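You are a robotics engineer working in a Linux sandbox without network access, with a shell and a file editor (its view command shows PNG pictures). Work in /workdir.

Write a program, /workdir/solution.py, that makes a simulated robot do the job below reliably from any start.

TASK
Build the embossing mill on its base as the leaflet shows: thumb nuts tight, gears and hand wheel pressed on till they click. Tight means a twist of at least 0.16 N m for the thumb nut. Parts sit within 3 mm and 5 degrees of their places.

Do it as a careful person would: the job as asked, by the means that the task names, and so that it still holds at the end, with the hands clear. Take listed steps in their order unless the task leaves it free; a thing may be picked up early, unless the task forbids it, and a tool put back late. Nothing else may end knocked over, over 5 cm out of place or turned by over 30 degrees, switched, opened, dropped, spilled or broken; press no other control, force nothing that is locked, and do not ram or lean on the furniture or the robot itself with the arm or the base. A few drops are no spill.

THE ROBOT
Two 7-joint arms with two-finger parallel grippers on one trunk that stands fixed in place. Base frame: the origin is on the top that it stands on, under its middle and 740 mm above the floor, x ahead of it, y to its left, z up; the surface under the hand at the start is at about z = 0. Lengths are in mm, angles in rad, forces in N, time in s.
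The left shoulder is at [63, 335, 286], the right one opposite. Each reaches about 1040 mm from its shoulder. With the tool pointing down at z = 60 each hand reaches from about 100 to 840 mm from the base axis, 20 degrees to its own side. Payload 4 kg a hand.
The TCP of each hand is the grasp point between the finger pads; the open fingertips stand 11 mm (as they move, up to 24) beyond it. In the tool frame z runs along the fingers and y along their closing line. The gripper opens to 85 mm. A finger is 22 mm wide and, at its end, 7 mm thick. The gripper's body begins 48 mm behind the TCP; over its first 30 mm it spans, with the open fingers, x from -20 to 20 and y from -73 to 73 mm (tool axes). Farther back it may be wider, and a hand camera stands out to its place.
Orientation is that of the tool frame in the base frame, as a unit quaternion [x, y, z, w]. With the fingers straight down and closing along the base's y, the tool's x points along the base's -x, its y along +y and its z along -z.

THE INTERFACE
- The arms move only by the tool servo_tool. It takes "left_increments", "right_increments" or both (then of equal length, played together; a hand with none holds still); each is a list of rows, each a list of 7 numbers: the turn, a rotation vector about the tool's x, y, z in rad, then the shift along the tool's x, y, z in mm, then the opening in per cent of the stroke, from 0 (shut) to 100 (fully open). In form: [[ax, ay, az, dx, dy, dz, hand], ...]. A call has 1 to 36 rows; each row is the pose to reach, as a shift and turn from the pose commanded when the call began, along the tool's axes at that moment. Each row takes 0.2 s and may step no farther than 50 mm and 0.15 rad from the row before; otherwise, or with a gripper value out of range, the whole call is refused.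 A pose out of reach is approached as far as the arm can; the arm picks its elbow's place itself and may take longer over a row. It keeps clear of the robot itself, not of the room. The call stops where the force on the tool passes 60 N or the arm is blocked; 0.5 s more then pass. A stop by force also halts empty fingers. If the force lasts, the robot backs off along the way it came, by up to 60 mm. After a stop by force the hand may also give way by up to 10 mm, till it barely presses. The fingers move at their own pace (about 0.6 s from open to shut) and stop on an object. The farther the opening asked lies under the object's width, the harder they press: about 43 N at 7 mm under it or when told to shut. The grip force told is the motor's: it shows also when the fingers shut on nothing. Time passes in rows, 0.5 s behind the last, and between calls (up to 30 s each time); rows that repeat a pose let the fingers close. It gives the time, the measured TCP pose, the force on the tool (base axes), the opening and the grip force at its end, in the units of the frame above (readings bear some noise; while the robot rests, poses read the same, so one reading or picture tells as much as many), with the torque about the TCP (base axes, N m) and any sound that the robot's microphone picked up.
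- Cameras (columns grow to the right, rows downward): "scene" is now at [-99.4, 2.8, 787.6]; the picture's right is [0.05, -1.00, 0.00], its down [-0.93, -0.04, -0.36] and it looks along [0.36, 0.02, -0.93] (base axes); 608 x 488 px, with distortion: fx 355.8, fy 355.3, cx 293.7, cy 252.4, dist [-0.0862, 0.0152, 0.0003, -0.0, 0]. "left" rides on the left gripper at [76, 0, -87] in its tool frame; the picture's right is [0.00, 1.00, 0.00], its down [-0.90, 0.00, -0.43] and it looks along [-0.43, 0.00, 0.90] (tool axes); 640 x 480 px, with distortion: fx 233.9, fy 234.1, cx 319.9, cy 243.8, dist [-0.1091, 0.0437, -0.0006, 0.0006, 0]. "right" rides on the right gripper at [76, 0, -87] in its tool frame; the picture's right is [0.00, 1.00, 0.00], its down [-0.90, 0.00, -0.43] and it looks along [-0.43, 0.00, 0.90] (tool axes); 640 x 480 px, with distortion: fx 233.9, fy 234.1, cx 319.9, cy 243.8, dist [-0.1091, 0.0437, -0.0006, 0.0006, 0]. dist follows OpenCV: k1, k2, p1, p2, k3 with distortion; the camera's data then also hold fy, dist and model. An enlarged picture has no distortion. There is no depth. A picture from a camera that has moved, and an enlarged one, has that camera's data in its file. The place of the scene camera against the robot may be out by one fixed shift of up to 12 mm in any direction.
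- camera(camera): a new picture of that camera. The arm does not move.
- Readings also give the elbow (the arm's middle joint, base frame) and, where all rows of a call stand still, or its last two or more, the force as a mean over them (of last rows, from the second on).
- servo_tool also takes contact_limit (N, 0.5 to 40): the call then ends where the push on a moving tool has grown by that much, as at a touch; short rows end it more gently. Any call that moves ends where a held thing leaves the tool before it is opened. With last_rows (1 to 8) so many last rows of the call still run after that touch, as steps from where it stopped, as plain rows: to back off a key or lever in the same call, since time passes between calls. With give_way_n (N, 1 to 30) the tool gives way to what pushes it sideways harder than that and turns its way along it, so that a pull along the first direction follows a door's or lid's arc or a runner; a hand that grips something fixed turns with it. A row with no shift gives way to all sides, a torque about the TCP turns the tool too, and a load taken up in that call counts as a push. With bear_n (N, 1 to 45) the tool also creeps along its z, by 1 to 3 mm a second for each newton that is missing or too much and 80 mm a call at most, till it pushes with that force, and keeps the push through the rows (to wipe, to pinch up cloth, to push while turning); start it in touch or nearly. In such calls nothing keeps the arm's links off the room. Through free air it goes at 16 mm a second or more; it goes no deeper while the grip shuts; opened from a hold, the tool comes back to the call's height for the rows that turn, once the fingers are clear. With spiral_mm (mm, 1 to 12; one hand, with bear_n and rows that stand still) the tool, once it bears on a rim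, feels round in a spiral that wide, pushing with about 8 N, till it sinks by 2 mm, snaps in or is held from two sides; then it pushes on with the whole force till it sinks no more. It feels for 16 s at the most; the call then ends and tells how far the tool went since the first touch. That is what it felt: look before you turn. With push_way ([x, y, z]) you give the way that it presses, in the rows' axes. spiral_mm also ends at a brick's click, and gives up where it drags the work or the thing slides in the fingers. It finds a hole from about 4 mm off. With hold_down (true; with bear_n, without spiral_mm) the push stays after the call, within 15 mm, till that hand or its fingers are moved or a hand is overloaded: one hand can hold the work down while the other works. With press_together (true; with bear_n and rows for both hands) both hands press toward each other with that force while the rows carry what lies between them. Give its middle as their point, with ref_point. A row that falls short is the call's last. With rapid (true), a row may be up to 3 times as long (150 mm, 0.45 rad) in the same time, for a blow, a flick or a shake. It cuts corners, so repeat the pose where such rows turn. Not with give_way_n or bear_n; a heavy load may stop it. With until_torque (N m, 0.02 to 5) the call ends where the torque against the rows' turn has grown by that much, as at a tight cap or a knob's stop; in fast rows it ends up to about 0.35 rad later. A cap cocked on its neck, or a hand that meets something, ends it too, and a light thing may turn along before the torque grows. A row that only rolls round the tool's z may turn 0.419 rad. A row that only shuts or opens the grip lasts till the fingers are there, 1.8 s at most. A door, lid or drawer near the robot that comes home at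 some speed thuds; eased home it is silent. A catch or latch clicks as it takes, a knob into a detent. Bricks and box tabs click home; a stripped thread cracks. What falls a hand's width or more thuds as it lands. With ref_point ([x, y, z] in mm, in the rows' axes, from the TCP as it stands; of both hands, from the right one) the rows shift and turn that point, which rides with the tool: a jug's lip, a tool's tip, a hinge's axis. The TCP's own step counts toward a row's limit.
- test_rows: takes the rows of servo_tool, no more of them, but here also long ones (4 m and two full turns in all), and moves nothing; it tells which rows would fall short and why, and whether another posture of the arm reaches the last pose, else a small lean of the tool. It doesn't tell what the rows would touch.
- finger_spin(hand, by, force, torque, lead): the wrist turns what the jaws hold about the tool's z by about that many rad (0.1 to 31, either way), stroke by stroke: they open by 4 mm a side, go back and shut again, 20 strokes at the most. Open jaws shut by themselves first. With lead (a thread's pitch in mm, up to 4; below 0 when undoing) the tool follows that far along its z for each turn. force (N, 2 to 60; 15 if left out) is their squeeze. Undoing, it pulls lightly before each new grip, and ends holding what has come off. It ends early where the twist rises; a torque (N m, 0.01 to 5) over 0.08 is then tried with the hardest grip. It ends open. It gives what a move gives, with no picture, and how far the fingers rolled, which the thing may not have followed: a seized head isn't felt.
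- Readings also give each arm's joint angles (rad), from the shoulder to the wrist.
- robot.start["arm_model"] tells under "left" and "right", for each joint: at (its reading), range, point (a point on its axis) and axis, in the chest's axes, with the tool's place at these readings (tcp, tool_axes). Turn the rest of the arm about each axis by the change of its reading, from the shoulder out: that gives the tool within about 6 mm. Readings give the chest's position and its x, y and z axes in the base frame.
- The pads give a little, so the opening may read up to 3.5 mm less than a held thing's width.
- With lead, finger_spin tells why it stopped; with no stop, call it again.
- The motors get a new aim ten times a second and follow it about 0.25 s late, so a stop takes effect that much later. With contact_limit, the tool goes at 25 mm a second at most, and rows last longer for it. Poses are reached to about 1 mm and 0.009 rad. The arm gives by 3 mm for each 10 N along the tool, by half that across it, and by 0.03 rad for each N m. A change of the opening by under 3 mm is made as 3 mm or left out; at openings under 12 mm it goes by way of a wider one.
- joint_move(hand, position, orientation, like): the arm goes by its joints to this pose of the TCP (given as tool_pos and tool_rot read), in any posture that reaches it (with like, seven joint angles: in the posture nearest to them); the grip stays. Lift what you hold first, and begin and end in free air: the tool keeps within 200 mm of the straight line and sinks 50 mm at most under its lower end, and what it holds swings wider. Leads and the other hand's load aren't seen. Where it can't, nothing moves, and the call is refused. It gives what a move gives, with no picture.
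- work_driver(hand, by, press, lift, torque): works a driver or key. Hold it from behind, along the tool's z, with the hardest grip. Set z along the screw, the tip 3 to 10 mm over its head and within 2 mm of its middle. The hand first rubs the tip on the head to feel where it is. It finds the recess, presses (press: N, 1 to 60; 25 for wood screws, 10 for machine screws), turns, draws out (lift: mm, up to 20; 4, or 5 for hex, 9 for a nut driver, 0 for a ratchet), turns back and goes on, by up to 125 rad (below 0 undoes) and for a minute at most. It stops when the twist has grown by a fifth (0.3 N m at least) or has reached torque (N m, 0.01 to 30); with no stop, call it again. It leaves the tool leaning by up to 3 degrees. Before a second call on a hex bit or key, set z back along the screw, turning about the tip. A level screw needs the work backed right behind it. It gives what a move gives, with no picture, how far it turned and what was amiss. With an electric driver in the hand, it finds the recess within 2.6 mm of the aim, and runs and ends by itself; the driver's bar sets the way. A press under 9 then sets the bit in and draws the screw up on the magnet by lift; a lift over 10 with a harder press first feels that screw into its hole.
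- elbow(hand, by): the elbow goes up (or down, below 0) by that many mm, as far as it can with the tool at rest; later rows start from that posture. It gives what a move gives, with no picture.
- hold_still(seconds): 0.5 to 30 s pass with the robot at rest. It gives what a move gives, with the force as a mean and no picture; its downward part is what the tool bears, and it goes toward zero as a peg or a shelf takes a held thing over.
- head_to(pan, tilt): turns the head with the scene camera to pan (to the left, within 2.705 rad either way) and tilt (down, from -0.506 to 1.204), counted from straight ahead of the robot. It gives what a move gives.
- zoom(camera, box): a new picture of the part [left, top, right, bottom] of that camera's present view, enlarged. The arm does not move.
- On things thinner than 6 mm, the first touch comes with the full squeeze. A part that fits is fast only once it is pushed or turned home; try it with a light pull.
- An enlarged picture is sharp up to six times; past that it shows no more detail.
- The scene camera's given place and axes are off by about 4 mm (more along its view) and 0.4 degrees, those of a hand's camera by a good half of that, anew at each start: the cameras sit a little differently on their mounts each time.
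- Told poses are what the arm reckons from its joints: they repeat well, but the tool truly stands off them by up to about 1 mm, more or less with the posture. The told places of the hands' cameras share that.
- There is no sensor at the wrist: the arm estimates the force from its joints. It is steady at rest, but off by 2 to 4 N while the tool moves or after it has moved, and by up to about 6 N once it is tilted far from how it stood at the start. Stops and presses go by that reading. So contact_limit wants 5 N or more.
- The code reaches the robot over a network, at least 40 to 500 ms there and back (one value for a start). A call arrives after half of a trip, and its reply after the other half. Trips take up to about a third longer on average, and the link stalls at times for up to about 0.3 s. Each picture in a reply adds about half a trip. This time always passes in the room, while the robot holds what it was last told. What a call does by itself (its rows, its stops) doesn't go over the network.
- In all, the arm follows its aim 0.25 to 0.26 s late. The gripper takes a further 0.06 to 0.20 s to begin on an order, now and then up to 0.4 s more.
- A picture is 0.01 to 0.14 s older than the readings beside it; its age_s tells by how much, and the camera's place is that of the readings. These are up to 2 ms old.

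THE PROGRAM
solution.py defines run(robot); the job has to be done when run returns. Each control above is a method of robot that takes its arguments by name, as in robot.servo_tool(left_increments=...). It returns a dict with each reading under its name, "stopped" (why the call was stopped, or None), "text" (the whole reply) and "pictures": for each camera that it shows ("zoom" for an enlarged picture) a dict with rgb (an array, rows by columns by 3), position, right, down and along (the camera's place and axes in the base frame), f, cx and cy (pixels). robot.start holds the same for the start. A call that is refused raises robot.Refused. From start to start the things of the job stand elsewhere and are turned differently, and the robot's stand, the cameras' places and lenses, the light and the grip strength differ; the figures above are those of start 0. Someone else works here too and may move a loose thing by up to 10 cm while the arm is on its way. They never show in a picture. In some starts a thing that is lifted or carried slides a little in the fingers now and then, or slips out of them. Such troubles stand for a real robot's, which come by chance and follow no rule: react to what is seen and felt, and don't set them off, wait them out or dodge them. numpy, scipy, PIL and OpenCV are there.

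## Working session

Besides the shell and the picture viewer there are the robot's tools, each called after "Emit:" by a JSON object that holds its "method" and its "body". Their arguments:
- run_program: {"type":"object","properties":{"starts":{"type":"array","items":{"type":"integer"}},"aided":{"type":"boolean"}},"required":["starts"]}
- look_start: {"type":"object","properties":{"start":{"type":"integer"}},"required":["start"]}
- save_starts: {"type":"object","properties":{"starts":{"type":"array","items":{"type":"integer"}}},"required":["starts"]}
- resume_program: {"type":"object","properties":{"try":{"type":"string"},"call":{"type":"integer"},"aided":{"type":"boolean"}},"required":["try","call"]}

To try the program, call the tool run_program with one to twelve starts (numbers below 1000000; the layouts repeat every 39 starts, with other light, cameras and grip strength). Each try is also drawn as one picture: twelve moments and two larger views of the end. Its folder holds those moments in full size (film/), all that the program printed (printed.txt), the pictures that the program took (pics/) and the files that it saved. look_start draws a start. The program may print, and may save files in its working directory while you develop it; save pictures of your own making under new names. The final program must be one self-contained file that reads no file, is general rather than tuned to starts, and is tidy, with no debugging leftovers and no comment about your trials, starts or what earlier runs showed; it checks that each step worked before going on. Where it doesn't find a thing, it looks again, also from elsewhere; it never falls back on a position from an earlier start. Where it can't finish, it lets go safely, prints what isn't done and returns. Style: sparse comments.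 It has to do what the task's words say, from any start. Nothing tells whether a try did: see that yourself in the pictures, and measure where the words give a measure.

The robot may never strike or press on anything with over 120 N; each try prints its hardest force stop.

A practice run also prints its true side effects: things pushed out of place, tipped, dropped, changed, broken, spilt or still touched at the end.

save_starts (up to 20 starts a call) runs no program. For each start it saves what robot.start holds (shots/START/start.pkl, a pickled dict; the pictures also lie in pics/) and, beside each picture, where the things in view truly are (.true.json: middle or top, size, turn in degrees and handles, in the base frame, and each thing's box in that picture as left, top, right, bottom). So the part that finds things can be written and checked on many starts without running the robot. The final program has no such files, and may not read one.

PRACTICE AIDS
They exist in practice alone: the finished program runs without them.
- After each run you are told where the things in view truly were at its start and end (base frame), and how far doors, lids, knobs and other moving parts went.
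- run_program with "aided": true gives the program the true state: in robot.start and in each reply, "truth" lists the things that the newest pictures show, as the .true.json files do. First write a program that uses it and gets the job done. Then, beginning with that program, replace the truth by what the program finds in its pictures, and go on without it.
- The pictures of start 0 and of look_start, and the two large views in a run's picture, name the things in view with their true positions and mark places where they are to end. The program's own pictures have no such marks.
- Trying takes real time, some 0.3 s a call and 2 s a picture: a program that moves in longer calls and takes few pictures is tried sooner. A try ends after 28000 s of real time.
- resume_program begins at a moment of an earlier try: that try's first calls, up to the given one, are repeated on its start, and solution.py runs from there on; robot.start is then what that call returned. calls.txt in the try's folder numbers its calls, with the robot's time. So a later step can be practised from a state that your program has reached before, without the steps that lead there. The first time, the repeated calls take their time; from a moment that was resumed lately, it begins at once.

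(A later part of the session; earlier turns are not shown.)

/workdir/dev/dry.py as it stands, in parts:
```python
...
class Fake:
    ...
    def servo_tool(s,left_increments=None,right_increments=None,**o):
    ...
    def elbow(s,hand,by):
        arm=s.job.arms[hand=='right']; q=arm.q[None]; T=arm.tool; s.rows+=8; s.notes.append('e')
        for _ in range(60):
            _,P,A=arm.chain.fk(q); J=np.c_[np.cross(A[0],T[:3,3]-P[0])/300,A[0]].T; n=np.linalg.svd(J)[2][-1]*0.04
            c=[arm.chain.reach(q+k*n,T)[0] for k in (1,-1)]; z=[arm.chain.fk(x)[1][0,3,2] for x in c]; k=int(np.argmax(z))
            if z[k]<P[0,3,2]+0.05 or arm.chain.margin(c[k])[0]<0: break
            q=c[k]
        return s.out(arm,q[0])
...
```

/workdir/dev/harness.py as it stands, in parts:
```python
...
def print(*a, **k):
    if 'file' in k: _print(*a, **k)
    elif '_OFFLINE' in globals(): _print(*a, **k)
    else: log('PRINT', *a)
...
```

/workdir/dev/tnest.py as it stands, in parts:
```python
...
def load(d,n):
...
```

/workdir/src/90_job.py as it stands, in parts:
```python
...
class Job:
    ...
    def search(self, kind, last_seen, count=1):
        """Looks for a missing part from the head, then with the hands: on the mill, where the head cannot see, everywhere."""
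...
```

```bash
cd /workdir && cat src/90_job.py
```

```text
# ---------------------------------------------------------------- the job

PATIENCE = 2500.0


class Job:
    def __init__(self, robot):
        self.link = Link(robot)
        self.world = World(robot.start['head pan, tilt'][0])
        self.head = Camera(self.link, 'scene')
        self.arms = left, right = [Arm(self.link, side, self.world) for side in ('left', 'right')]
        left.other, right.other = right, left
        self.fresh, self.doubts, self.leads, self.peered, self.deadline, self.dragged = [], [], [], [], 0.0, False

    def overview(self, points=None, furnished=True):
        blockers = self.world.mast + [body for arm in self.arms for body in arm.bodies()]
        return self.head.view(points, blockers + (self.world.furniture + self.world.built) * furnished)

    def use(self, arm):
        arm.other.park()
        return arm

    def circle(self, arm, offset):
        """Pictures of the bare base from all round."""
        mill = self.world.mill
        bearing = np.arctan2(*(mill[:3, 3] - arm.chain.shoulder)[1::-1]) + pi
        way = 1 if (arm.q[6] * arm.chain.sign[6] > 0) else -1
        for yaw, tilt, distance in ((-2.3, 0, 330), (-0.8, 0.3, 270), (0.8, -0.2, 290), (2.3, 0.15, 260)):
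            try:
                arm.travel(arm.viewpoint(carry(mill, 40 * Z), upright(bearing + way * yaw + offset, tilt), distance))
            except Trouble:
                continue
            yield arm.look(carry(mill, BASE.shape.corners * 1.1), mill=False)

    def calibrate(self, arm):
        """Fits the hand camera's true seat, and the base, to that hand's pictures."""
        views = []
        for offset in (0.0, 0.4, -0.4):
            views += self.circle(arm, offset)
            found = hand_eye(views, self.world.mill)
            if found:
                arm.camera.correction, self.world.mill = found
                for view in views:
                    view.pose = view.told @ arm.camera.correction
                return views
        raise Trouble(f'the base does not fit the pictures of the {arm.side} hand')

    def find_base(self):
        """The base as the head or else a hand sees it."""
        for look, points in itertools.product([self.overview] + [arm.look for arm in self.arms], (None, round_about(300 * X, 330))):
            pose = self.world.base_shown(look(points, False))
            if pose is not None:
                return pose
        raise Trouble('the base is not to be seen')

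    def prepare(self):
        world = self.world
        world.mill = self.find_base()
        close = self.overview(carry(world.mill, BASE.shape.corners * 1.3), False)
        world.mill = seen = fit_pose([close], BASE.shape, world.mill, [4, 4, 4, 0.005, 0.005, 0.02], [4, 3, 2, 1.5])
        world.face_triangle([close])
        world.find_room(self.overview(furnished=False))
        for arm in reversed(self.arms):
            world.face_triangle(self.calibrate(self.use(arm)))
        self.arms[0].park()
        seen = min((seen @ T for T in HALF_TURN), key=lambda T: norm(rotvec(inv(T) @ world.mill)))
        self.head.correction = inv(close.told) @ world.mill @ inv(seen) @ close.told
        world.find_room(self.overview(furnished=False))
        self.survey()
        rollers = [t.pose for t in world.things if t.kind in (PLAIN_ROLLER, PATTERNED_ROLLER)]
        if len(rollers) == 2 and norm(rollers[0][:3, 3] - rollers[1][:3, 3]) < 90:
            middle = (rollers[0][:2, 3] + rollers[1][:2, 3]) / 2
            world.furniture.append((CRADLE, frame(rollers[0][:3, :3], (*middle, 0))))

    def survey(self):
        world = self.world
        (front, right), (back, left) = world.bench
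        patches = [carry(world.mill, (x, y, 0)) for x in spaced(front, back, 400) for y in spaced(right, left, 400)]
        views = [self.overview(round_about(p, 270)) for p in patches]
        world.update(views, world.mill[:3, 3], 1000)
        return views

    def inspect(self, arm, place, radius):
        view = arm.look(round_about(place, radius))
        self.fresh = self.world.update([view], place, radius)
        return view

    def scan(self, place, kind):
        """Brings a hand over the place and looks for parts that lie any way; returns its widest view, if it got there."""
        self.world.upset.add(kind)
        if arm := self.peer(place):
            view, views = self.inspect(arm, place, 230), arm.look_round(round_about(place, 170))
            if len(views) > 2:
                self.fresh += self.world.trace(views, kind, place, 200)
            return view

    def revisit(self, thing):
        self.world.forget(thing)
        self.scan(thing.middle, thing.kind)

    def confirm(self, arm, thing):
        """Looks for a thing from where the hand is: at its place, then round about and lying otherwise, then from farther off."""
        def others(least):
            return sum(t.score > least for t in self.world.known(thing.kind) if t is not thing)

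        known, well_seen = others(0), others(WELL_SEEN)
        self.inspect(arm, thing.middle, 120)
        if others(WELL_SEEN) <= well_seen:
            self.world.upset.add(thing.kind)
            self.inspect(arm, thing.middle, 230)
        self.world.forget(thing)
        if others(0) <= known and not any(t.kind is thing.kind and norm(t.middle - thing.middle) < 30 for t in self.fresh):
            self.revisit(thing)

    def cheapest(self, things, *target):
        best = None
        for thorough in (False, True):
            for arm, thing in itertools.product(sorted(self.arms, key=lambda a: a.parked), sorted(things, key=lambda t: t not in self.fresh)):
                # Parts close to the mill go first, since they get harder to reach as it grows.
                aside = np.clip(distances(thing.points, self.world.built[:1], 50).min(), 10, 50) / 25
                extra = 0.6 * arm.parked + 1.2 * (arm.parked or thing not in self.fresh) + 2 * max(1.3 - thing.score, 0) + aside
                plan = Planner(arm, thing, thorough).plan(*target, bound=best.cost - extra if best else np.inf)
                best = plan._replace(cost=plan.cost + extra) if plan else best
            if best:
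                return best

    def seating(self, things, seats):
        kind = things[0].kind
        return self.cheapest(things, [self.world.mill @ seat for seat in seats], kind.twins, kind.entry, kind.drop)

    def laying(self, thing, rest, places):
        return self.cheapest([thing], places, thing.kind.laid(rest), 20, 0)

    def discomfort(self, spots, thing):
        """How ill places on the bench suit the hand that holds the thing, or else either hand."""
        arms = [arm for arm in self.arms if arm.load is thing] or self.arms
        obstacles = self.world.obstacles(thing) + [arm.chain.column() for arm in self.arms]
        low, high = (distances(spots * (1, 1, 0) + z * Z, obstacles, 250) - thing.kind.shape.radius for z in (10, 100))
        near, far = np.sort([norm(spots[:, :2] - arm.chain.shoulder[:2], axis=1) for arm in arms], 0)[[0, -1]]
        cost = np.maximum(70 - low, 0) / 10 + np.maximum(150 - high, 0) / 40 + np.maximum(np.abs(near - 420) - 100, 0) / 25
        return cost + np.clip(far - 560, 0, 150) / 300 + 100 * ~self.world.over_bench(spots, 90)

    def clearings(self, thing):
        """Two open places on the bench, handy for the arms, as frames turned all round."""
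        spots = np.array([(x, y, 0) for x in range(150, 600, 25) for y in range(-500, 501, 25)], float)
        way = norm((spots - thing.middle)[:, :2], axis=1)
        cost = self.discomfort(spots, thing) + way / 400 + (way < 40)
        first = spots[cost.argmin()]
        second = spots[np.argmin(cost + 100 * (norm(spots - first, axis=1) < 150))]
        return [shift(spot) @ T for spot in (first, second) for T in rolls(Z, 8)]

    def leads_on(self, plan, seats):
        """Whether the thing, laid as planned, could be brought to a seat or turned nearer to upright."""
        thing, pose = plan.thing, plan.thing.pose
        thing.pose = plan.seat @ plan.twin
        rest = thing.kind.rest_of(thing.pose)
        onward = self.seating([thing], seats) or (rest and self.laying(thing, min(rest - 1, 1), self.clearings(thing)))
        thing.pose = pose
        return bool(onward)

    def regrasp(self, thing, seats):
        now = thing.kind.rest_of(thing.pose)
        for rest in sorted({0, min(now, 1), now}):
            places = self.clearings(thing)
            while len(places) > 10 and (plan := self.laying(thing, rest, places)):
                if self.leads_on(plan, seats):
                    return plan
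                places = [place for place in places if place is not plan.seat]

    def hemmed_in(self, kind):
        """The parts of a kind that lie so near the mill that no hand could take them once the steps before theirs are done."""
        world, now = self.world, self.world.things
        earlier = dict(itertools.takewhile(lambda step: step[0] is not kind, STEPS))
        near = [t for t in world.known(kind) if distances(t.points, world.built[:1], 80).min() < 80]
        world.things = [t for t in now if t.kind not in earlier] + [Thing(k, world.mill @ seat) for k in earlier for seat in earlier[k]]
        planners = {thing: [Planner(arm, thing) for arm in self.arms] for thing in near}
        world.things = now
        return [thing for thing in near if not any(planner.can_pick() for planner in planners[thing])]

    def in_place(self, thing, seat, twin):
        """The plan, without a grasp, for a thing that is on its seat already, and that seat."""
        arm = min(self.arms, key=lambda a: a.parked)
        return Plan(0, arm, thing, None, None, arm.gap, self.world.mill @ seat, twin, 0), seat

    def choose(self, kind, seats):
        """A plan that brings a part to one of the seats, else to a better place on the bench."""
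        if not seats:
            return next(filter(None, (self.laying(thing, 0, self.clearings(thing)) for thing in self.hemmed_in(kind))), None), None
        things = sorted(self.world.known(kind), key=lambda t: t not in self.fresh)
        if thing := next(filter(self.world.nest, things), None):
            return self.in_place(thing, *self.world.nest(thing))
        plan = self.seating(things, seats)
        if plan:
            return plan, min(seats, key=lambda s: norm(self.world.mill @ s - plan.seat))
        return next(filter(None, (self.regrasp(thing, seats) for thing in things)), None), None

    def shove(self, thing):
        """Slides a thing that no hand can take to a more open place; if it has to be done again, by the other hold."""
        moves = np.array([length * T[:3, 0] for length in (40, 80, 120) for T in rolls(Z, 16)])
        moves = moves[np.argsort(self.discomfort(thing.middle + moves, thing) + norm(moves, axis=1) / 200)]
        planners, holds = [Planner(arm, thing) for arm in self.arms], (not self.dragged, self.dragged)
        for choosy, on_top, move in itertools.product((True, False), holds if thing.points[:, 2].min() < 4 else [False], moves):
            sweeps = [sweep for planner in planners for sweep in itertools.islice(planner.sweeps(unit(move), norm(move), on_top), 3)]
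            if sweeps and choosy and not any(planner.can_pick(move) for planner in planners):
                continue
            for _, arm, start, end in sorted(sweeps, key=lambda s: s[0])[:2]:
                near, above = way_out(start)
                try:
                    self.use(arm).travel(above, [near, start, end, *way_out(end)], 0)
                except Trouble:
                    continue
                self.dragged = on_top
                thing.pose = shift(arm.sweep(start, end, on_top)) @ thing.pose
                return self.revisit(thing)
        self.revisit(thing)
        raise Trouble(f'no hand can take the {thing.kind.name}')

    def promising(self, kind):
        """The parts that are known, but for unclear ones to which a search has led before."""
        return [t for t in self.world.known(kind) if t.score > WELL_SEEN or all(norm(t.middle - lead) > 30 for lead in self.leads)]

    def search(self, kind, last_seen, count=1):
        """Looks for a missing part from the head, then with the hands: on the mill, where the head cannot see, everywhere."""
        world = self.world
        world.upset.add(kind)
        for arm in self.arms:
            arm.park()
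        spots = world.spots(35, 30)
        spots = spots[distances(spots, world.furniture + world.mast + [a.chain.column() for a in self.arms] + world.built[:1], 20) > 15]
        before, shown = world.known(kind), np.any([view.shows(spots) for view in self.survey()], 0)
        for thing in world.known(kind):
            if all(norm(t.middle - thing.middle) > 15 for t in before):
                self.revisit(thing)
        if len(self.promising(kind)) < count:
            self.scan(carry(world.mill, 70 * Z), kind)
        near, likely = norm(spots[:, None] - spots, axis=2), np.exp(-norm(spots - last_seen, axis=1) / 200)
        for unseen in ((near[~shown] < 45).any(0) | (likely > 0.4), np.ones(len(spots), bool)):
            while unseen.any() and len(self.promising(kind)) < count:
                best = np.argmax(unseen * ((near < 130) @ (unseen * likely)))
                if view := self.scan(spots[best], kind):
                    unseen &= ~(view.shows(spots) & (near[best] < 150))
                unseen &= near[best] > 60
        if not world.known(kind):
            raise Hopeless(f'no {kind.name} is to be found')
        if promising := self.promising(kind):
            world.things = [t for t in world.things if t in promising or t not in world.known(kind)]
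        self.leads += [t.middle for t in world.known(kind)]

    def peer(self, place):
        """Brings a hand's camera to where it sees the place, and has not looked from yet; returns that arm, if there is one."""
        blockers = self.world.mast + self.world.furniture + self.world.built + [arm.chain.column() for arm in self.arms]
        around, found = round_about(place, 35), []
        for arm, tilt, yaw in itertools.product(self.arms, (0, -0.3, -0.6), spaced(-pi, pi, 0.7)):
            pose = arm.viewpoint(place, upright(yaw, tilt), 320)
            costs = arm.options(pose, [], arm.obstacles(whole=False))[1]
            eye = carry(pose, arm.camera.mount[:3, 3])
            hidden = np.any([shape.hides(carry(inv(T), around), carry(inv(T), eye), 0) for shape, T in blockers], 0).mean()
            if len(costs) and hidden < 0.7 and arm.room([shift(0, 0, h) @ pose for h in range(0, 120, 30)], 85) > 20:
                again = sum(apart(T, pose) < 50 and angle(T, pose) < 0.8 for T in self.peered)
                found.append((costs.min() + 4 * hidden - tilt + 0.6 * (arm.parked + again) + 0.15 * angle(arm.tool, pose), arm, pose))
        for _, arm, pose in sorted(found, key=lambda f: f[0])[:5]:
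            try:
                self.use(arm).travel(pose, opening=85)
                self.peered.append(pose)
                return arm
            except Trouble:
                continue

    def approach(self, kind, seats):
        """Brings a hand over a part and looks at it from close by; returns the plan for it, and its seat."""
        self.fresh, last_seen = [], self.world.mill[:3, 3]
        for looks in range(10):
            if self.link.readings['time_s'] > self.deadline:
                raise Hopeless(f'the {kind.name} takes too long')
            if seats and not self.world.known(kind):
                self.search(kind, last_seen)
            plan, seat = self.choose(kind, seats)
            if (plan and not plan.grasp) or not (plan or seats):
                return plan, seat
            if plan is None:
                thing = min(self.world.known(kind), key=lambda t: t not in self.fresh)
                (self.shove if thing in self.fresh and norm(thing.middle - last_seen) < 15 else self.revisit)(thing)
                last_seen = thing.middle
                continue
            arm, above, last_seen = plan.arm, shift(0, 0, LOOK_HEIGHT) @ plan.pick, plan.thing.middle
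            if plan.thing in self.fresh and apart(arm.tool, above) < 50 and angle(arm.tool, above) < 0.4:
                return plan, seat
            try:
                self.use(arm).travel(above, [plan.pick], plan.opening)
            except Trouble as trouble:
                print(f'{trouble}; trying another way')
                arm.setbacks.append(plan.pick)
                continue
            if plan.thing in self.fresh and looks > 2:
                return plan, seat
            self.confirm(arm, plan.thing)
        raise (Trouble if seats else Hopeless)(f'the {kind.name} cannot be approached')

    def take(self, plan):
        arm, thing, pick = plan.arm, plan.thing, plan.pick
        above = shift(0, 0, LOOK_HEIGHT) @ pick
        over = thing.kind.height(thing.pose) + 8 - carry(pick, hand_shape(round(plan.opening)).corners)[:, 2].min()
        aside = apart(arm.tool, above) > 4 or angle(arm.tool, above) > 0.05
        arm.straight(*[above] * bool(aside), shift(0, 0, over) @ pick, opening=plan.opening)
        if not arm.straight(pick, contact_limit=9):
            raise Trouble(f'something is in the way of the fingers at the {thing.kind.name}')
        arm.grip(max(plan.grasp.width - 11, 0))
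        if abs(arm.gap - plan.grasp.width + 1) > 3.5:
            raise Trouble(f'the fingers did not close on the {thing.kind.name}')
        arm.load, arm.held = thing, inv(plan.grasp.pose)
        if arm.sight_load() < 0.4 and not arm.setbacks:
            arm.load = None
            raise Trouble(f'the {thing.kind.name} is not where the fingers expected it')

    def set_down(self, plan):
        arm, place = plan.arm, plan.seat @ plan.twin
        arm.travel(shift(0, 0, 30) @ place @ inv(arm.held), [place @ inv(arm.held)])
        arm.sight_load()
        arm.straight(shift(0, 0, 10) @ place @ inv(arm.held))
        arm.straight(shift(0, 0, -1.5) @ place @ inv(arm.held), step=2, contact_limit=6)
        arm.let_go(70 * Z)

    def unload(self, arm):
        """Puts what the hand holds back on the bench."""
        thing = arm.load
        if thing.points[:, 2].min() < 10 and thing.overlap(self.world.built) < 0:
            return arm.let_go(70 * Z)
        arm.sight_load()
        kind, grasp, planner = thing.kind, Grasp(0, inv(arm.held), arm.gap), Planner(arm, thing)
        for rest in sorted(range(len(kind.rests)), key=lambda i: (i > 0, i != kind.rest_of(thing.pose))):
            cost, *where = planner.placing(grasp, planner.places(grasp, self.clearings(thing), kind.laid(rest), 6), 20, 6)
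            if cost < np.inf:
                return self.set_down(Plan(cost, arm, thing, grasp, None, None, *where))
        raise Trouble(f'there is no place to put the {kind.name} down')

    def recover(self, plan):
        """Frees the hand after a mishap and looks where the part now is."""
        arm, thing = plan.arm, plan.thing
        if arm.load:
            self.unload(arm)
        elif arm.room([arm.tool], arm.gap) < TRAVEL_ROOM or arm.tool[2, 3] < 90:
            arm.grip(max(arm.opening, plan.opening))
            arm.straight(shift(0, 0, 70) @ arm.tool, contact_limit=20)
        count = min(sum(t is not thing for t in self.world.known(thing.kind)) + 1, self.world.wanted(thing.kind))
        thing.pose = shift(0, 0, 15 - thing.middle[2]) @ thing.pose
        self.revisit(thing)
        if len(self.world.known(thing.kind)) < count:
            self.search(thing.kind, thing.middle, count)

    def fit(self, kind, seats):
        """Brings one part of the kind onto one of the seats, and tells whether it sits right; without seats, only makes room."""
        plan, self.leads, self.peered, self.deadline, self.dragged = None, [], [], self.link.readings['time_s'] + PATIENCE, False
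        for arm in self.arms:
            arm.setbacks = []
        for _ in range(16):
            try:
                if plan:
                    self.recover(plan)
                    plan = None
                plan, seat = self.approach(kind, seats)
                if plan is None:
                    return True
                if plan.grasp:
                    self.take(plan)
                if seat is not None:
                    return FITTINGS.get(kind, Fitting)(plan, seat).run()
                self.set_down(plan)
                plan = None
            except Trouble as trouble:
                print(f'{trouble}; trying again')
                if plan and plan.thing.seat is not None:
                    return False
                if plan and plan.grasp and not isinstance(trouble, Slipped):
                    plan.arm.setbacks.append(plan.seat @ plan.twin @ plan.grasp.pose if plan.arm.load else plan.pick)
        raise Hopeless(f'the {kind.name} could not be fitted')

    def make_way(self):
        for kind, _ in STEPS[1:]:
            with contextlib.suppress(Hopeless):
                self.fit(kind, [])

    def retighten(self):
        """Goes over the nuts once more, since the stack may have settled under the first ones."""
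        nuts = [t for t in self.world.things if t.kind is NUT and t.seat is not None]
        return [Screwing(*self.in_place(nut, nut.seat, np.eye(4))).retighten() for nut in nuts]

    def build(self):
        self.prepare()
        self.make_way()
        for kind, seats in STEPS:
            home = [self.fit(kind, self.world.open_seats(kind)) for _ in seats]
            self.doubts += [kind.name for good in (self.retighten() if kind is NUT else home) if not good]

    def clear_hands(self):
        for arm in self.arms:
            with excused():
                if arm.load:
                    self.unload(arm)
            with excused():
                if arm.load:
                    arm.straight(shift(0, 0, -arm.tool[2, 3]) @ arm.tool, contact_limit=6)
                    arm.let_go(70 * Z)
            arm.park()


def run(robot):
    job = Job(robot)
    try:
        job.build()
    except (Trouble, Hopeless) as trouble:
        print(f'Stopped: {trouble}.')
    job.clear_hands()
    missing = [f'{job.world.wanted(kind)} x {kind.name}' for kind, _ in STEPS if job.world.wanted(kind)]
    for heading, names in (('Not fitted', missing), ('Not found to be fully home', job.doubts)):
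        if names:
            print(f'{heading}: {", ".join(names)}.')
    if not missing and not job.doubts:
        print('The mill is built.')
```

```bash
cd /workdir && dev/l 046_start257 590 622 330; sed -n 600,622p runs/046_start257/calls.txt | cut -c1-250
```

```text
590 sight_load 0.92 moved [ 1.17 0.67 -0.25] [-0.01 -0.01 -0.01] at [ 6.13 1.48 16.5 ]
591 sight_seat (([-0.97, 0.36, -0.66, 0.01, -0.02, -0.07]), 'part', ([-0.62, -0.52, 33.02, -0.08, 0.25, -0.06])) (0.9s)
592 sv right 3 {} [273.1, -76.7, 164.1] gap 25.7 F [1.0, -1.8, 2.0]  
593 sv right 7 {'cl': 6} [272.2, -75.4, 151.1] gap 25.1 F [-1.8, -2.9, 3.0]  STOP stopped in row 7 (right hand): CONTACT
593 advance (True, (1.5, 11.0, 3, 6), 'part', ([-0.92, 0.78, 8.56, 0.46, 0.15, 0.35])) (2.8s)
594 sv right 1 {'cl': 40} [273.0, -76.2, 151.0] gap 32.0 F [1.4, -1.7, 2.8]  
595 sv right 2 {} [273.1, -76.1, 176.3] gap 32.0 F [0.3, -0.7, 2.5]  
596 offset ('thumb nut', 0.85, ([-0.79, 0.57, 8.08, 0.62, -0.19, -0. ])) (0.9s)
596 PRINT SQUARE 8.0
597 sv right 1 {'cl': 40} [273.2, -76.1, 176.2] gap 38.0 F [0.3, -0.7, 2.5]  
598 sv right 9 {} [176.8, -97.8, 163.1] gap 38.0 F [-3.9, -0.9, 2.8]  
599 sv right 8 {} [245.0, -86.9, 207.4] gap 38.0 F [-2.3, -0.2, -0.5]  
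600 sv right 6 {} [267.1, -61.4, 189.5] gap 38.0 F [-1.8, -1.5, 0.5]  
601 sight_seat (([-0.43, 0.9 , -0.17, 0.01, 0.01, 0.02]), 'part', ([-0.79, -1.49, 33. , -0.25, 0.18, 0.14])) (0.8s)
602 sv right 2 {'cl': 9} [267.2, -60.3, 163.9] gap 38.0 F [-1.0, -1.2, -0.7]  
603 sv right 1 {'cl': 40} [267.3, -60.5, 164.2] gap 25.7 F [-0.7, -2.1, -0.3]  
604 sv right 3 {'bear_n': 5, 'push_way': ([ 0., -0., 1.])} [267.3, -60.5, 164.2] gap 25.7 F [-1.8, -3.4, 6.6]  
604 pressed 0.0 moment [0.22 0.03 0.09]
605 finger_spin right 0 {'by': 12.566370614359172, 'lead': 1.25, 'torque': 0.24} [268.5, -60.1, 162.2] gap 38.3 F [-0.9, -0.4, 0.0]  
606 finger_spin right 0 {'by': 12.566370614359172, 'lead': 1.25, 'torque': 0.24} [268.3, -60.3, 160.9] gap 25.1 F [-1.6, 0.4, 0.5]  STOP the arm has no room for the strokes 
607 finger_spin right 0 {'by': 12.566370614359172, 'lead': 1.25, 'torque': 0.24} [268.3, -60.3, 160.9] gap 25.1 F [-1.8, 0.5, 0.4]  STOP the arm has no room for the strokes 
608 finger_spin right 0 {'by': 12.566370614359172, 'lead': 1.25, 'torque': 0.24} [268.3, -60.3, 160.9] gap 25.1 F [-1.6, 0.7, 0.3]  STOP the arm has no room for the strokes 
609 finger_spin right 0 {'by': 12.566370614359172, 'lead': 1.25, 'torque': 0.24} [268.3, -60.3, 160.9] gap 25.1 F [-1.9, 0.8, 0.3]  STOP the arm has no room for the strokes 
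610 finger_spin right 0 {'by': 12.566370614359172, 'lead': 1.25, 'torque': 0.24} [268.4, -60.3, 160.9] gap 25.1 F [-1.6, 0.6, 0.2]  STOP the arm has no room for the strokes 
611 finger_spin right 0 {'by': 12.566370614359172, 'lead': 1.25, 'torque': 0.24} [268.3, -60.3, 160.9] gap 25.1 F [-1.8, 0.6, 0.3]  STOP the arm has no room for the strokes 
612 sv right 2 {} [268.3, -60.3, 160.9] gap 25.1 F [-1.7, 0.5, 0.1]  
613 sv right 2 {'cl': 20} [268.3, -60.3, 160.9] gap 25.1 F [-1.7, 0.6, 0.2]  
613 PRINT the right arm fell short: None; trying another way
614 offset ('thumb nut', 0.9, ([-0.29, 0.13, 2.81, -0.16, 0.12, -0. ])) (1.1s)
614 PRINT SQUARE 8.0
615 sv right 1 {} [268.3, -60.3, 160.9] gap 25.1 F [-1.7, 0.6, 0.2]  
616 sv right 2 {'cl': 20} [268.3, -60.3, 160.9] gap 25.1 F [-1.8, 0.6, 0.2]  
616 PRINT the right arm fell short: None; trying another way
617 offset ('thumb nut', 0.9, ([-0.35, 0.27, 2.88, -0.06, 0.17, -0. ])) (0.8s)
617 PRINT SQUARE 8.0
618 sv right 1 {} [268.3, -60.3, 160.9] gap 25.1 F [-1.7, 0.5, 0.2]  
619 sv right 2 {'cl': 20} [268.3, -60.3, 160.9] gap 25.1 F [-1.7, 0.6, 0.2]  
619 PRINT the right arm fell short: None; trying another way
620 offset ('thumb nut', 0.9, ([-0.29, 0.14, 2.81, -0.17, 0.12, -0. ])) (0.9s)
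620 RESULT False
620 CKPT p17 call 620
620 ===== 17b again
620 SQUARE 2.6666666666666665
621 sv right 1 {} [268.3, -60.3, 160.9] gap 25.1 F [-1.8, 0.5, 0.2]  
622 sv right 2 {'cl': 20} [268.3, -60.3, 160.9] gap 25.1 F [-1.8, 0.6, 0.2]  
622 PRINT the right arm fell short: None; trying another way
600 1557.5 s servo_tool
601 1557.5 s zoom
602 1559.5 s servo_tool
603 1560.4 s servo_tool
604 1561.6 s servo_tool
605 1623.2 s finger_spin
606 1680.2 s finger_spin
607 1710.8 s finger_spin
608 1741.2 s finger_spin
609 1772.1 s finger_spin
610 1802.7 s finger_spin
611 1833.0 s finger_spin
612 1834.5 s servo_tool
613 1835.2 s servo_tool
614 1835.3 s zoom
615 1836.3 s servo_tool
616 1837.1 s servo_tool
617 1837.1 s zoom
618 1838.1 s servo_tool
619 1838.9 s servo_tool
620 1839.0 s zoom
621 1839.9 s servo_tool
622 1840.7 s servo_tool
```

```bash
cd /workdir && cat > solution.py <<'EOF'
import numpy as np
def show(tag, r):
    print(tag, r['stopped'], r['right_tool_pos'], r['right_elbow'], r['right_joint angles'], r['right_finger_gap'], r['right_wrist_force'])
    print('   ', ' | '.join(l for l in r['text'].split('\n') if not l.startswith(('left_', 'right_', 'chest', 'head', 'time_s')))[:500])
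def run(robot):
    show('start', {**robot.start, 'stopped': None, 'text': ''})
    for by in (40, 80, 80):
        try:
            show(f'elbow {by}', robot.elbow(hand='right', by=by))
        except robot.Refused as e:
            print('refused', e)
    show('open', robot.servo_tool(right_increments=[[0,0,0,0,0,0,45]]))
    show('up', robot.servo_tool(right_increments=[[0,0,0,0,0,-20,45],[0,0,0,0,0,-40,45],[0,0,0,0,0,-40,45]]))
EOF
```

```text
(no output)
```

Emit:
{"method": "resume_program", "body": {"try": "046_start257", "call": 606}}

```text
start 257: the program ran to its end; ended at 1685 s after 5 calls; force stops 0; side effects: none; picture: runs/047_start257/film.png
truly, at the start (base frame, mm): side cheek middle [361.0, 135.0, 20.0], turned 118.0 degrees; side cheek middle [442.0, 177.0, 20.0], turned -169.0 degrees; white bearing middle [534.0, 333.0, 20.0], turned -86.0 degrees; white bearing middle [231.0, 417.0, 20.0], turned 14.0 degrees; black bearing middle [92.0, 96.0, 9.0], turned 20.0 degrees; black bearing middle [273.0, 264.0, 9.0], turned 92.0 degrees; pressure pad middle [203.0, 183.0, 4.0], turned -175.0 degrees; pressure pad middle [324.0, 361.0, 4.0], turned 7.0 degrees; feed table middle [503.0, 210.0, 28.0], turned -90.0 degrees; feed table middle [525.0, 429.0, 28.0], turned -29.0 degrees; plain roller middle [437.0, -4.0, 22.0], turned -175.0 degrees; patterned roller middle [509.0, 5.0, 22.0], turned -177.0 degrees; top bridge middle [472.0, -252.0, 16.0], turned -88.0 degrees; thumb nut middle [95.0, -34.0, 9.0], turned 91.0 degrees; thumb nut middle [197.0, -285.0, 9.0], turned 100.0 degrees; thumb nut middle [314.0, -199.0, 9.0], turned -153.0 degrees
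truly, at the end (base frame, mm): side cheek middle [299.0, 81.0, 34.0], turned 90.0 degrees; side cheek middle [298.0, -60.0, 34.0], turned -90.0 degrees; white bearing middle [298.0, 81.0, 74.0], turned -90.0 degrees; white bearing middle [298.0, -60.0, 74.0], turned 90.0 degrees; black bearing middle [298.0, 80.0, 103.0], turned 90.0 degrees; black bearing middle [298.0, -60.0, 103.0], turned 90.0 degrees; pressure pad middle [297.0, 81.0, 115.0], turned -90.0 degrees; pressure pad middle [297.0, -60.0, 115.0], turned 90.0 degrees; feed table middle [348.0, 10.0, 42.0], turned -90.0 degrees; feed table middle [248.0, 10.0, 42.0], turned -90.0 degrees; plain roller middle [298.0, -3.0, 54.0], turned 180.0 degrees; patterned roller middle [298.0, 3.0, 93.0], turned -180.0 degrees; top bridge middle [299.0, 11.0, 135.0], turned -90.0 degrees; thumb nut middle [328.0, -60.0, 137.0], turned 94.0 degrees; thumb nut middle [268.0, -60.0, 141.0], turned 71.0 degrees; thumb nut middle [268.0, 80.0, 137.0], turned -151.0 degrees
start None [268.3, -60.3, 160.8] [-32.1, -19.0, 553.9] [1.897, 0.864, 1.686, 2.1, -0.901, 1.316, -3.081] 25.1 [-1.6, 0.4, 0.5]
    
elbow 40 None [268.3, -60.3, 160.8] [-32.1, -19.0, 553.9] [1.897, 0.864, 1.686, 2.1, -0.901, 1.316, -3.081] 25.1 [-1.5, 0.4, 0.6]
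    right hand out of reach, approached as far as the arm can: row 1
elbow 80 None [268.3, -60.3, 160.8] [-32.1, -19.0, 553.9] [1.897, 0.864, 1.686, 2.1, -0.901, 1.316, -3.081] 25.1 [-1.5, 0.4, 0.5]
    right hand out of reach, approached as far as the arm can: row 1
elbow 80 None [268.3, -60.3, 160.8] [-32.1, -19.0, 553.9] [1.897, 0.864, 1.686, 2.1, -0.901, 1.316, -3.081] 25.1 [-1.5, 0.4, 0.3]
    right hand out of reach, approached as far as the arm can: row 1
open None [268.3, -60.3, 160.7] [-32.1, -19.0, 553.9] [1.897, 0.864, 1.686, 2.1, -0.901, 1.316, -3.081] 38.3 [-1.6, 0.4, 0.3]
    right joints allow a turn about the tool's z of: [0.0, -6.283]
up None [268.3, -60.3, 160.8] [-32.1, -19.0, 553.9] [1.897, 0.864, 1.686, 2.1, -0.901, 1.316, -3.081] 38.3 [-1.6, 0.4, 0.3]
    right hand out of reach, approached as far as the arm can: row 1 (row 1: the arm would meet the robot's body; short by 20.0 mm and 0.0 rad) | right joints allow a turn about the tool's z of: [0.0, -6.283]
```

```bash
cd /workdir && cp solution.py dev/t_elbow.py && cp bak/final_045.py solution.py
```

```text
(no output)
```

```bash
cd /workdir && cat > solution.py <<'EOF'
import numpy as np
def show(tag, r):
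    print(tag, r['stopped'], r['right_tool_pos'], r['right_elbow'], r['right_joint angles'], r['right_finger_gap'], r['right_wrist_force'])
    print('   ', ' | '.join(l for l in r['text'].split('\n') if not l.startswith(('left_', 'right_', 'chest', 'head', 'time_s')))[:300])
def run(robot):
    show('open', robot.servo_tool(right_increments=[[0,0,0,0,0,0,45]]))
    for name, row in (('roll+', [0,0,0.3,0,0,0]), ('roll-', [0,0,-0.3,0,0,0]), ('roll-2', [0,0,-2,0,0,0]), ('up', [0,0,0,0,0,-20])):
        print('TEST', name, robot.test_rows(right_increments=[row + [45]])['text'][:300].replace('\n', ' | '))
    show('roll', robot.servo_tool(right_increments=[[0,0,-0.3*k,0,0,0,45] for k in range(1, 6)]))
    show('elbow', robot.elbow(hand='right', by=80))
    show('elbow', robot.elbow(hand='right', by=80))
    show('up', robot.servo_tool(right_increments=[[0,0,0,0,0,-20,45],[0,0,0,0,0,-40,45],[0,0,0,0,0,-40,45]]))
EOF
cat > dev/spins.py <<'EOF'
import glob, re, pickle, os, sys, numpy as np
np.set_printoptions(precision=2, suppress=True, linewidth=220)
out = []
for d in sorted(glob.glob('runs/04[0-46]_start*') + glob.glob('runs/03[5-9]_start*')):
    if not os.path.exists(d + '/log.txt'): continue
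    zs = sorted(int(re.search(r'z(\d+)', os.path.basename(f)).group(1)) for f in glob.glob(d + '/z*.pkl'))
    done = set()
    for l in open(d + '/log.txt'):
        m = re.match(r'\[(\d+) .*?\] finger_spin (\w+)', l)
        if not m: continue
        n, h = int(m.group(1)), m.group(2)
        a = max([z for z in zs if z < n], default=None); b = min([z for z in zs if z > n], default=None)
        if a is None or b is None or (a, b) in done: continue
        done.add((a, b))
        A, B = (pickle.load(open(f'{d}/z{k}.pkl', 'rb'))['readings'] for k in (a, b))
        ea, eb = np.array(A[h + '_elbow']), np.array(B[h + '_elbow'])
        out.append((np.linalg.norm(ea - eb), d[5:], h, a, b, ea, eb, np.array(A[h + '_joint angles']), np.array(B[h + '_joint angles']), np.array(B[h + '_tool_pos'])))
pickle.dump(out, open('/tmp/spins.pkl', 'wb'))
print(len(out), np.percentile([o[0] for o in out], [50, 75, 90, 95, 99]))
for o in sorted(out, key=lambda o: -o[0])[:25]: print(round(o[0]), *o[1:5], o[5].round(), o[6].round(), o[7], o[8], o[9].round())
EOF
python3 dev/spins.py
```

```text
367 [ 43.48  90.81 161.65 217.48 302.32]
342 035_start79 left 361 371 [ 95. 334. 705.] [363. 471. 542.] [ 0.07  0.09 -0.61  2.21  0.08  0.87  0.58] [-0.39  0.93 -1.9   2.21  0.88  1.44  2.75] [268. 179. 191.]
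334 046_start257 right 601 614 [ 139. -269.  695.] [-32. -19. 554.] [ 0.72  0.24 -0.23  2.01  0.07  0.9  -0.72] [ 1.9   0.86  1.69  2.1  -0.9   1.32 -3.08] [268. -60. 161.]
322 037_start146 left 474 483 [108. 279. 701.] [316. 492. 579.] [ 0.91  0.16  0.48  2.12 -0.11  0.88 -1.67] [-0.52  0.82 -1.7   2.09  0.85  1.28  2.37] [328. 180. 192.]
312 044_start232 left 442 451 [ 62. 340. 707.] [275. 533. 585.] [-0.5   0.03 -0.96  2.27  0.04  0.86  1.08] [-0.71  0.79 -1.91  2.29  0.8   1.28  1.85] [268. 230. 190.]
297 039_start167 left 404 414 [ 91. 335. 706.] [322. 475. 582.] [ 0.04  0.08 -0.61  2.22  0.06  0.87  0.1 ] [-0.46  0.81 -1.82  2.22  0.82  1.31  2.34] [267. 180. 191.]
287 035_start89 left 320 329 [ 88. 337. 706.] [312. 474. 591.] [ 0.    0.07 -0.67  2.22  0.08  0.86  1.36] [-0.47  0.77 -1.79  2.21  0.8   1.28  2.37] [268. 180. 192.]
276 039_start170 left 747 756 [ 89. 335. 706.] [299. 479. 599.] [ 0.05  0.08 -0.61  2.22  0.07  0.86  1.12] [-0.51  0.75 -1.78  2.21  0.78  1.23  2.2 ] [267. 180. 191.]
259 046_start285 left 463 472 [ 95. 343. 705.] [291. 479. 605.] [-0.16  0.1  -0.85  2.22  0.12  0.86  1.06] [-0.53  0.73 -1.79  2.23  0.78  1.21  2.26] [267. 180. 192.]
253 035_start84 right 281 290 [  83. -278.  703.] [-31. -74. 607.] [ 1.27  0.13  0.54  2.16 -0.08  0.87 -1.2 ] [ 1.96  0.69  1.81  2.19 -0.73  1.22 -2.32] [ 267. -121.  192.]
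246 039_start162 right 426 435 [  82. -266.  701.] [-20. -65. 603.] [ 1.33  0.15  0.65  2.15 -0.14  0.89 -1.12] [ 1.91  0.7   1.77  2.15 -0.71  1.27 -2.36] [ 268. -120.  192.]
244 043_start224 left 537 546 [107. 281. 701.] [260. 458. 633.] [ 0.89  0.15  0.46  2.13 -0.1   0.88 -1.94] [-0.52  0.61 -1.5   2.08  0.68  1.12  2.16] [327. 180. 191.]
242 037_start135 right 351 360 [  88. -276.  702.] [-24. -80. 614.] [ 1.19  0.14  0.47  2.15 -0.09  0.88 -0.93] [ 1.95  0.66  1.77  2.17 -0.7   1.21 -2.16] [ 268. -120.  192.]
242 044_start259 left 469 478 [ 79. 321. 706.] [291. 408. 629.] [ 0.72  0.05 -0.2   2.23  0.03  0.87  0.63] [-0.27  0.63 -1.74  2.23  0.73  1.14  1.72] [218. 131. 191.]
234 043_start221 left 426 435 [117. 306. 702.] [300. 425. 618.] [ 0.49  0.15 -0.28  2.13  0.05  0.87  0.77] [-0.33  0.67 -1.62  2.13  0.77  1.16  2.1 ] [278. 130. 191.]
232 039_start170 left 706 717 [119. 299. 701.] [267. 462. 628.] [ 0.57  0.16  0.07  2.1  -0.01  0.89  1.08] [-0.52  0.64 -1.53  2.08  0.72  1.14  2.29] [328. 180. 192.]
230 043_start220 left 531 540 [ 87. 325. 706.] [289. 406. 631.] [ 0.41  0.07 -0.52  2.22  0.06  0.87  0.59] [-0.27  0.62 -1.71  2.22  0.71  1.14  1.73] [219. 130. 191.]
225 046_start255 right 399 408 [  83. -270.  702.] [-13. -84. 619.] [ 1.3   0.14  0.61  2.15 -0.13  0.89 -1.13] [ 1.91  0.64  1.72  2.14 -0.67  1.23 -2.3 ] [ 269. -121.  193.]
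221 039_start167 left 353 362 [122. 299. 701.] [259. 459. 634.] [0.54 0.16 0.03 2.1  0.   0.89 1.06] [-0.53  0.61 -1.51  2.09  0.7   1.11  2.29] [328. 180. 191.]
219 043_start223 left 360 369 [ 94. 340. 705.] [256. 468. 632.] [-0.07  0.09 -0.75  2.22  0.09  0.86  0.84] [-0.56  0.62 -1.73  2.24  0.73  1.11  1.92] [267. 180. 190.]
214 046_start260 left 421 432 [117. 308. 702.] [285. 419. 630.] [ 0.46  0.15 -0.33  2.13  0.07  0.87  0.75] [-0.33  0.63 -1.55  2.1   0.69  1.13  2.21] [278. 130. 191.]
211 037_start130 left 433 442 [106. 298. 703.] [271. 414. 640.] [ 0.71  0.13 -0.05  2.14  0.02  0.88  0.78] [-0.33  0.58 -1.54  2.13  0.69  1.09  1.91] [277. 131. 191.]
210 035_start88 left 353 362 [ 91. 335. 705.] [245. 462. 640.] [ 0.06  0.08 -0.59  2.21  0.06  0.87  2.19] [-0.56  0.58 -1.7   2.23  0.69  1.09  1.35] [268. 180. 191.]
202 046_start248 left 373 382 [136. 321. 700.] [264. 461. 630.] [ 0.2   0.19 -0.37  2.09  0.1   0.89  0.95] [-0.52  0.63 -1.53  2.09  0.72  1.13  2.29] [328. 180. 192.]
200 035_start89 left 282 291 [126. 316. 701.] [258. 452. 637.] [ 0.29  0.16 -0.26  2.1   0.05  0.87  1.  ] [-0.5   0.6  -1.48  2.08  0.68  1.11  2.31] [328. 179. 191.]
199 037_start129 left 384 393 [125. 308. 701.] [250. 451. 641.] [ 0.4   0.17 -0.13  2.1   0.04  0.88  1.01] [-0.52  0.58 -1.47  2.08  0.67  1.09  2.19] [328. 180. 192.]
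```

Emit:
{"method": "resume_program", "body": {"try": "046_start257", "call": 606}}

```text
start 257: the program ran to its end; ended at 1687 s after 9 calls; force stops 0; side effects: none; picture: runs/048_start257/film.png
truly, at the start (base frame, mm): side cheek middle [361.0, 135.0, 20.0], turned 118.0 degrees; side cheek middle [442.0, 177.0, 20.0], turned -169.0 degrees; white bearing middle [534.0, 333.0, 20.0], turned -86.0 degrees; white bearing middle [231.0, 417.0, 20.0], turned 14.0 degrees; black bearing middle [92.0, 96.0, 9.0], turned 20.0 degrees; black bearing middle [273.0, 264.0, 9.0], turned 92.0 degrees; pressure pad middle [203.0, 183.0, 4.0], turned -175.0 degrees; pressure pad middle [324.0, 361.0, 4.0], turned 7.0 degrees; feed table middle [503.0, 210.0, 28.0], turned -90.0 degrees; feed table middle [525.0, 429.0, 28.0], turned -29.0 degrees; plain roller middle [437.0, -4.0, 22.0], turned -175.0 degrees; patterned roller middle [509.0, 5.0, 22.0], turned -177.0 degrees; top bridge middle [472.0, -252.0, 16.0], turned -88.0 degrees; thumb nut middle [95.0, -34.0, 9.0], turned 91.0 degrees; thumb nut middle [197.0, -285.0, 9.0], turned 100.0 degrees; thumb nut middle [314.0, -199.0, 9.0], turned -153.0 degrees
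truly, at the end (base frame, mm): side cheek middle [299.0, 81.0, 34.0], turned 90.0 degrees; side cheek middle [298.0, -60.0, 34.0], turned -90.0 degrees; white bearing middle [298.0, 81.0, 74.0], turned -90.0 degrees; white bearing middle [298.0, -60.0, 74.0], turned 90.0 degrees; black bearing middle [298.0, 80.0, 103.0], turned 90.0 degrees; black bearing middle [298.0, -60.0, 103.0], turned 90.0 degrees; pressure pad middle [297.0, -60.0, 115.0], turned 90.0 degrees; feed table middle [348.0, 10.0, 42.0], turned -90.0 degrees; feed table middle [248.0, 10.0, 42.0], turned -90.0 degrees; plain roller middle [298.0, -3.0, 54.0], turned 180.0 degrees; patterned roller middle [298.0, 3.0, 93.0], turned -180.0 degrees; top bridge middle [299.0, 11.0, 135.0], turned -90.0 degrees; thumb nut middle [328.0, -60.0, 137.0], turned 94.0 degrees; thumb nut middle [268.0, -60.0, 141.0], turned 71.0 degrees; thumb nut middle [268.0, 80.0, 137.0], turned -151.0 degrees; thumb nut middle [328.0, 80.0, 137.0], turned -55.0 degrees
open None [268.3, -60.3, 160.7] [-32.1, -19.0, 553.9] [1.897, 0.864, 1.686, 2.1, -0.901, 1.316, -3.081] 38.3 [-1.6, 0.4, 0.3]
    right joints allow a turn about the tool's z of: [0.0, -6.283]
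TEST roll+ right hand would fall short: row 1 (row 1: the arm would meet the robot's body; short by 0.0 mm and 0.314 rad; another posture of the arm reaches the last pose)
TEST roll- every row is in reach
TEST roll-2 every row is in reach
TEST up right hand would fall short: row 1 (row 1: the arm would meet the robot's body; short by 20.0 mm and 0.0 rad; another posture of the arm reaches the last pose)
roll None [268.8, -60.4, 161.5] [76.0, -190.9, 683.0] [1.508, 0.326, 0.763, 2.087, -0.307, 0.836, -2.297] 38.3 [-1.9, -1.5, -0.6]
    right joints allow a turn about the tool's z of: [1.396, -6.283]
elbow None [268.8, -60.3, 160.9] [96.9, -211.1, 688.0] [1.318, 0.293, 0.511, 2.084, -0.201, 0.806, -2.421] 38.3 [-1.6, -1.5, 0.1]
    right hand out of reach, approached as far as the arm can: row 1
elbow None [268.7, -60.4, 160.8] [96.9, -211.1, 688.0] [1.318, 0.293, 0.513, 2.084, -0.201, 0.806, -2.419] 38.3 [-1.6, -1.5, 0.1]
    right hand out of reach, approached as far as the arm can: row 1
up None [268.4, -61.1, 201.0] [87.2, -239.9, 696.0] [1.347, 0.216, 0.531, 2.016, -0.138, 0.939, -2.482] 38.3 [-1.0, -2.3, -0.3]
    right joints allow a turn about the tool's z of: [1.396, -6.283]
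```

```bash
cd /workdir && cp solution.py dev/t_elbow.py && cp bak/final_045.py solution.py
```

```text
(no output)
```

```bash
cd /workdir && for r in 046_start257 044_start232 046_start255; do echo $r; grep -A1 "finger_spin" runs/$r/log.txt | grep -v '^--' | cut -c1-330 | grep text | head -24; done
```

```text
046_start257
[364 656s r1226]    text: fingers rolled: 12.566 | strokes: 6
[365 716s r1293]    text: fingers rolled: 12.566 | strokes: 6
[366 785s r1371]    text: fingers rolled: 12.043 | strokes: 7 | stopped: the twist at the wrist rose to the torque asked for
[367 796s r1386]    text: fingers rolled: 0.017 | strokes: 2 | stopped: the twist at the wrist rose to the torque asked for
[384 876s r1508]    text: fingers rolled: 12.566 | strokes: 6
[385 935s r1583]    text: fingers rolled: 12.566 | strokes: 6
[386 1002s r1667]    text: fingers rolled: 11.903 | strokes: 7 | stopped: the twist at the wrist rose to the torque asked for
[387 1014s r1683]    text: fingers rolled: 0.035 | strokes: 2 | stopped: the twist at the wrist rose to the torque asked for
[454 1181s r1892]    text: fingers rolled: 12.566 | strokes: 6
[455 1239s r1961]    text: fingers rolled: 12.566 | strokes: 5
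[456 1298s r2032]    text: fingers rolled: 12.566 | strokes: 5
[457 1310s r2049]    text: fingers rolled: 0.035 | strokes: 2 | stopped: the twist at the wrist rose to the torque asked for
[458 1322s r2064]    text: fingers rolled: 0.035 | strokes: 2 | stopped: the twist at the wrist rose to the torque asked for
[605 1623s r2474]    text: fingers rolled: 12.566 | strokes: 6
[606 1680s r2569]    text: fingers rolled: 6.667 | strokes: 8 | stopped: the arm has no room for the strokes
[607 1711s r2615]    text: fingers rolled: 0.035 | strokes: 5 | stopped: the arm has no room for the strokes
[608 1741s r2659]    text: fingers rolled: 0.035 | strokes: 5 | stopped: the arm has no room for the strokes
[609 1772s r2701]    text: fingers rolled: 0.035 | strokes: 5 | stopped: the arm has no room for the strokes
[610 1803s r2736]    text: fingers rolled: 0.035 | strokes: 5 | stopped: the arm has no room for the strokes
[611 1833s r2772]    text: fingers rolled: 0.035 | strokes: 5 | stopped: the arm has no room for the strokes
044_start232
[426 803s r1541]    text: fingers rolled: 12.566 | strokes: 6
[427 862s r1620]    text: fingers rolled: 12.566 | strokes: 6
[428 928s r1720]    text: fingers rolled: 11.99 | strokes: 7 | stopped: the twist at the wrist rose to the torque asked for
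[429 940s r1736]    text: fingers rolled: 0.035 | strokes: 2 | stopped: the twist at the wrist rose to the torque asked for
[446 1011s r1826]    text: fingers rolled: 12.566 | strokes: 5
[447 1069s r1898]    text: fingers rolled: 12.566 | strokes: 5
[448 1136s r1983]    text: fingers rolled: 11.956 | strokes: 6 | stopped: the twist at the wrist rose to the torque asked for
[449 1147s r1996]    text: fingers rolled: 0.017 | strokes: 2 | stopped: the twist at the wrist rose to the torque asked for
[466 1230s r2091]    text: fingers rolled: 12.566 | strokes: 6
[467 1291s r2164]    text: fingers rolled: 12.566 | strokes: 6
[468 1358s r2260]    text: fingers rolled: 11.938 | strokes: 7 | stopped: the twist at the wrist rose to the torque asked for
[469 1370s r2276]    text: fingers rolled: 0.035 | strokes: 2 | stopped: the twist at the wrist rose to the torque asked for
[495 1483s r2666]    text: fingers rolled: 12.566 | strokes: 5
[496 1542s r2755]    text: fingers rolled: 12.566 | strokes: 5
[497 1608s r2858]    text: fingers rolled: 11.886 | strokes: 6 | stopped: the twist at the wrist rose to the torque asked for
[498 1619s r2873]    text: fingers rolled: 0.017 | strokes: 2 | stopped: the twist at the wrist rose to the torque asked for
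[506 1640s r2903]    text: fingers rolled: 0.017 | strokes: 2 | stopped: the twist at the wrist rose to the torque asked for
[507 1651s r2920]    text: fingers rolled: 0.017 | strokes: 2 | stopped: the twist at the wrist rose to the torque asked for
[515 1669s r2947]    text: fingers rolled: 0.017 | strokes: 2 | stopped: the twist at the wrist rose to the torque asked for
[516 1681s r2964]    text: fingers rolled: 0.017 | strokes: 2 | stopped: the twist at the wrist rose to the torque asked for
[524 1700s r2991]    text: fingers rolled: 0.035 | strokes: 2 | stopped: the twist at the wrist rose to the torque asked for
[525 1711s r3008]    text: fingers rolled: 0.035 | strokes: 2 | stopped: the twist at the wrist rose to the torque asked for
[533 1730s r3036]    text: fingers rolled: 0.017 | strokes: 2 | stopped: the twist at the wrist rose to the torque asked for
[534 1741s r3053]    text: fingers rolled: 0.017 | strokes: 2 | stopped: the twist at the wrist rose to the torque asked for
046_start255
[383 716s r1282]    text: fingers rolled: 12.566 | strokes: 6
[384 777s r1356]    text: fingers rolled: 12.566 | strokes: 6
[385 845s r1439]    text: fingers rolled: 11.938 | strokes: 7 | stopped: the twist at the wrist rose to the torque asked for
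[386 857s r1455]    text: fingers rolled: 0.017 | strokes: 2 | stopped: the twist at the wrist rose to the torque asked for
[403 947s r1572]    text: fingers rolled: 12.566 | strokes: 6
[404 1008s r1646]    text: fingers rolled: 12.566 | strokes: 6
[405 1067s r1730]    text: fingers rolled: 11.729 | strokes: 6 | stopped: the twist at the wrist rose to the torque asked for
[406 1079s r1747]    text: fingers rolled: 0.017 | strokes: 2 | stopped: the twist at the wrist rose to the torque asked for
[436 1178s r1882]    text: fingers rolled: 12.566 | strokes: 5
[437 1230s r1947]    text: fingers rolled: 12.566 | strokes: 5
[438 1298s r2041]    text: fingers rolled: 11.938 | strokes: 6 | stopped: the twist at the wrist rose to the torque asked for
[439 1310s r2056]    text: fingers rolled: 0.017 | strokes: 2 | stopped: the twist at the wrist rose to the torque asked for
[484 1463s r2380]    text: fingers rolled: 12.566 | strokes: 5
[485 1522s r2458]    text: fingers rolled: 12.566 | strokes: 6
[486 1588s r2566]    text: fingers rolled: 12.008 | strokes: 7 | stopped: the twist at the wrist rose to the torque asked for
[487 1600s r2585]    text: fingers rolled: 0.017 | strokes: 2 | stopped: the twist at the wrist rose to the torque asked for
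[496 1623s r2622]    text: fingers rolled: 0.017 | strokes: 2 | stopped: the twist at the wrist rose to the torque asked for
[497 1635s r2641]    text: fingers rolled: 0.0 | strokes: 2 | stopped: the twist at the wrist rose to the torque asked for
[505 1654s r2670]    text: fingers rolled: 0.017 | strokes: 2 | stopped: the twist at the wrist rose to the torque asked for
[506 1665s r2688]    text: fingers rolled: 0.035 | strokes: 2 | stopped: the twist at the wrist rose to the torque asked for
[514 1685s r2717]    text: fingers rolled: 0.035 | strokes: 2 | stopped: the twist at the wrist rose to the torque asked for
[515 1696s r2731]    text: fingers rolled: 0.035 | strokes: 2 | stopped: the twist at the wrist rose to the torque asked for
[523 1715s r2755]    text: fingers rolled: 0.035 | strokes: 2 | stopped: the twist at the wrist rose to the torque asked for
[524 1727s r2770]    text: fingers rolled: 0.035 | strokes: 2 | stopped: the twist at the wrist rose to the torque asked for
```

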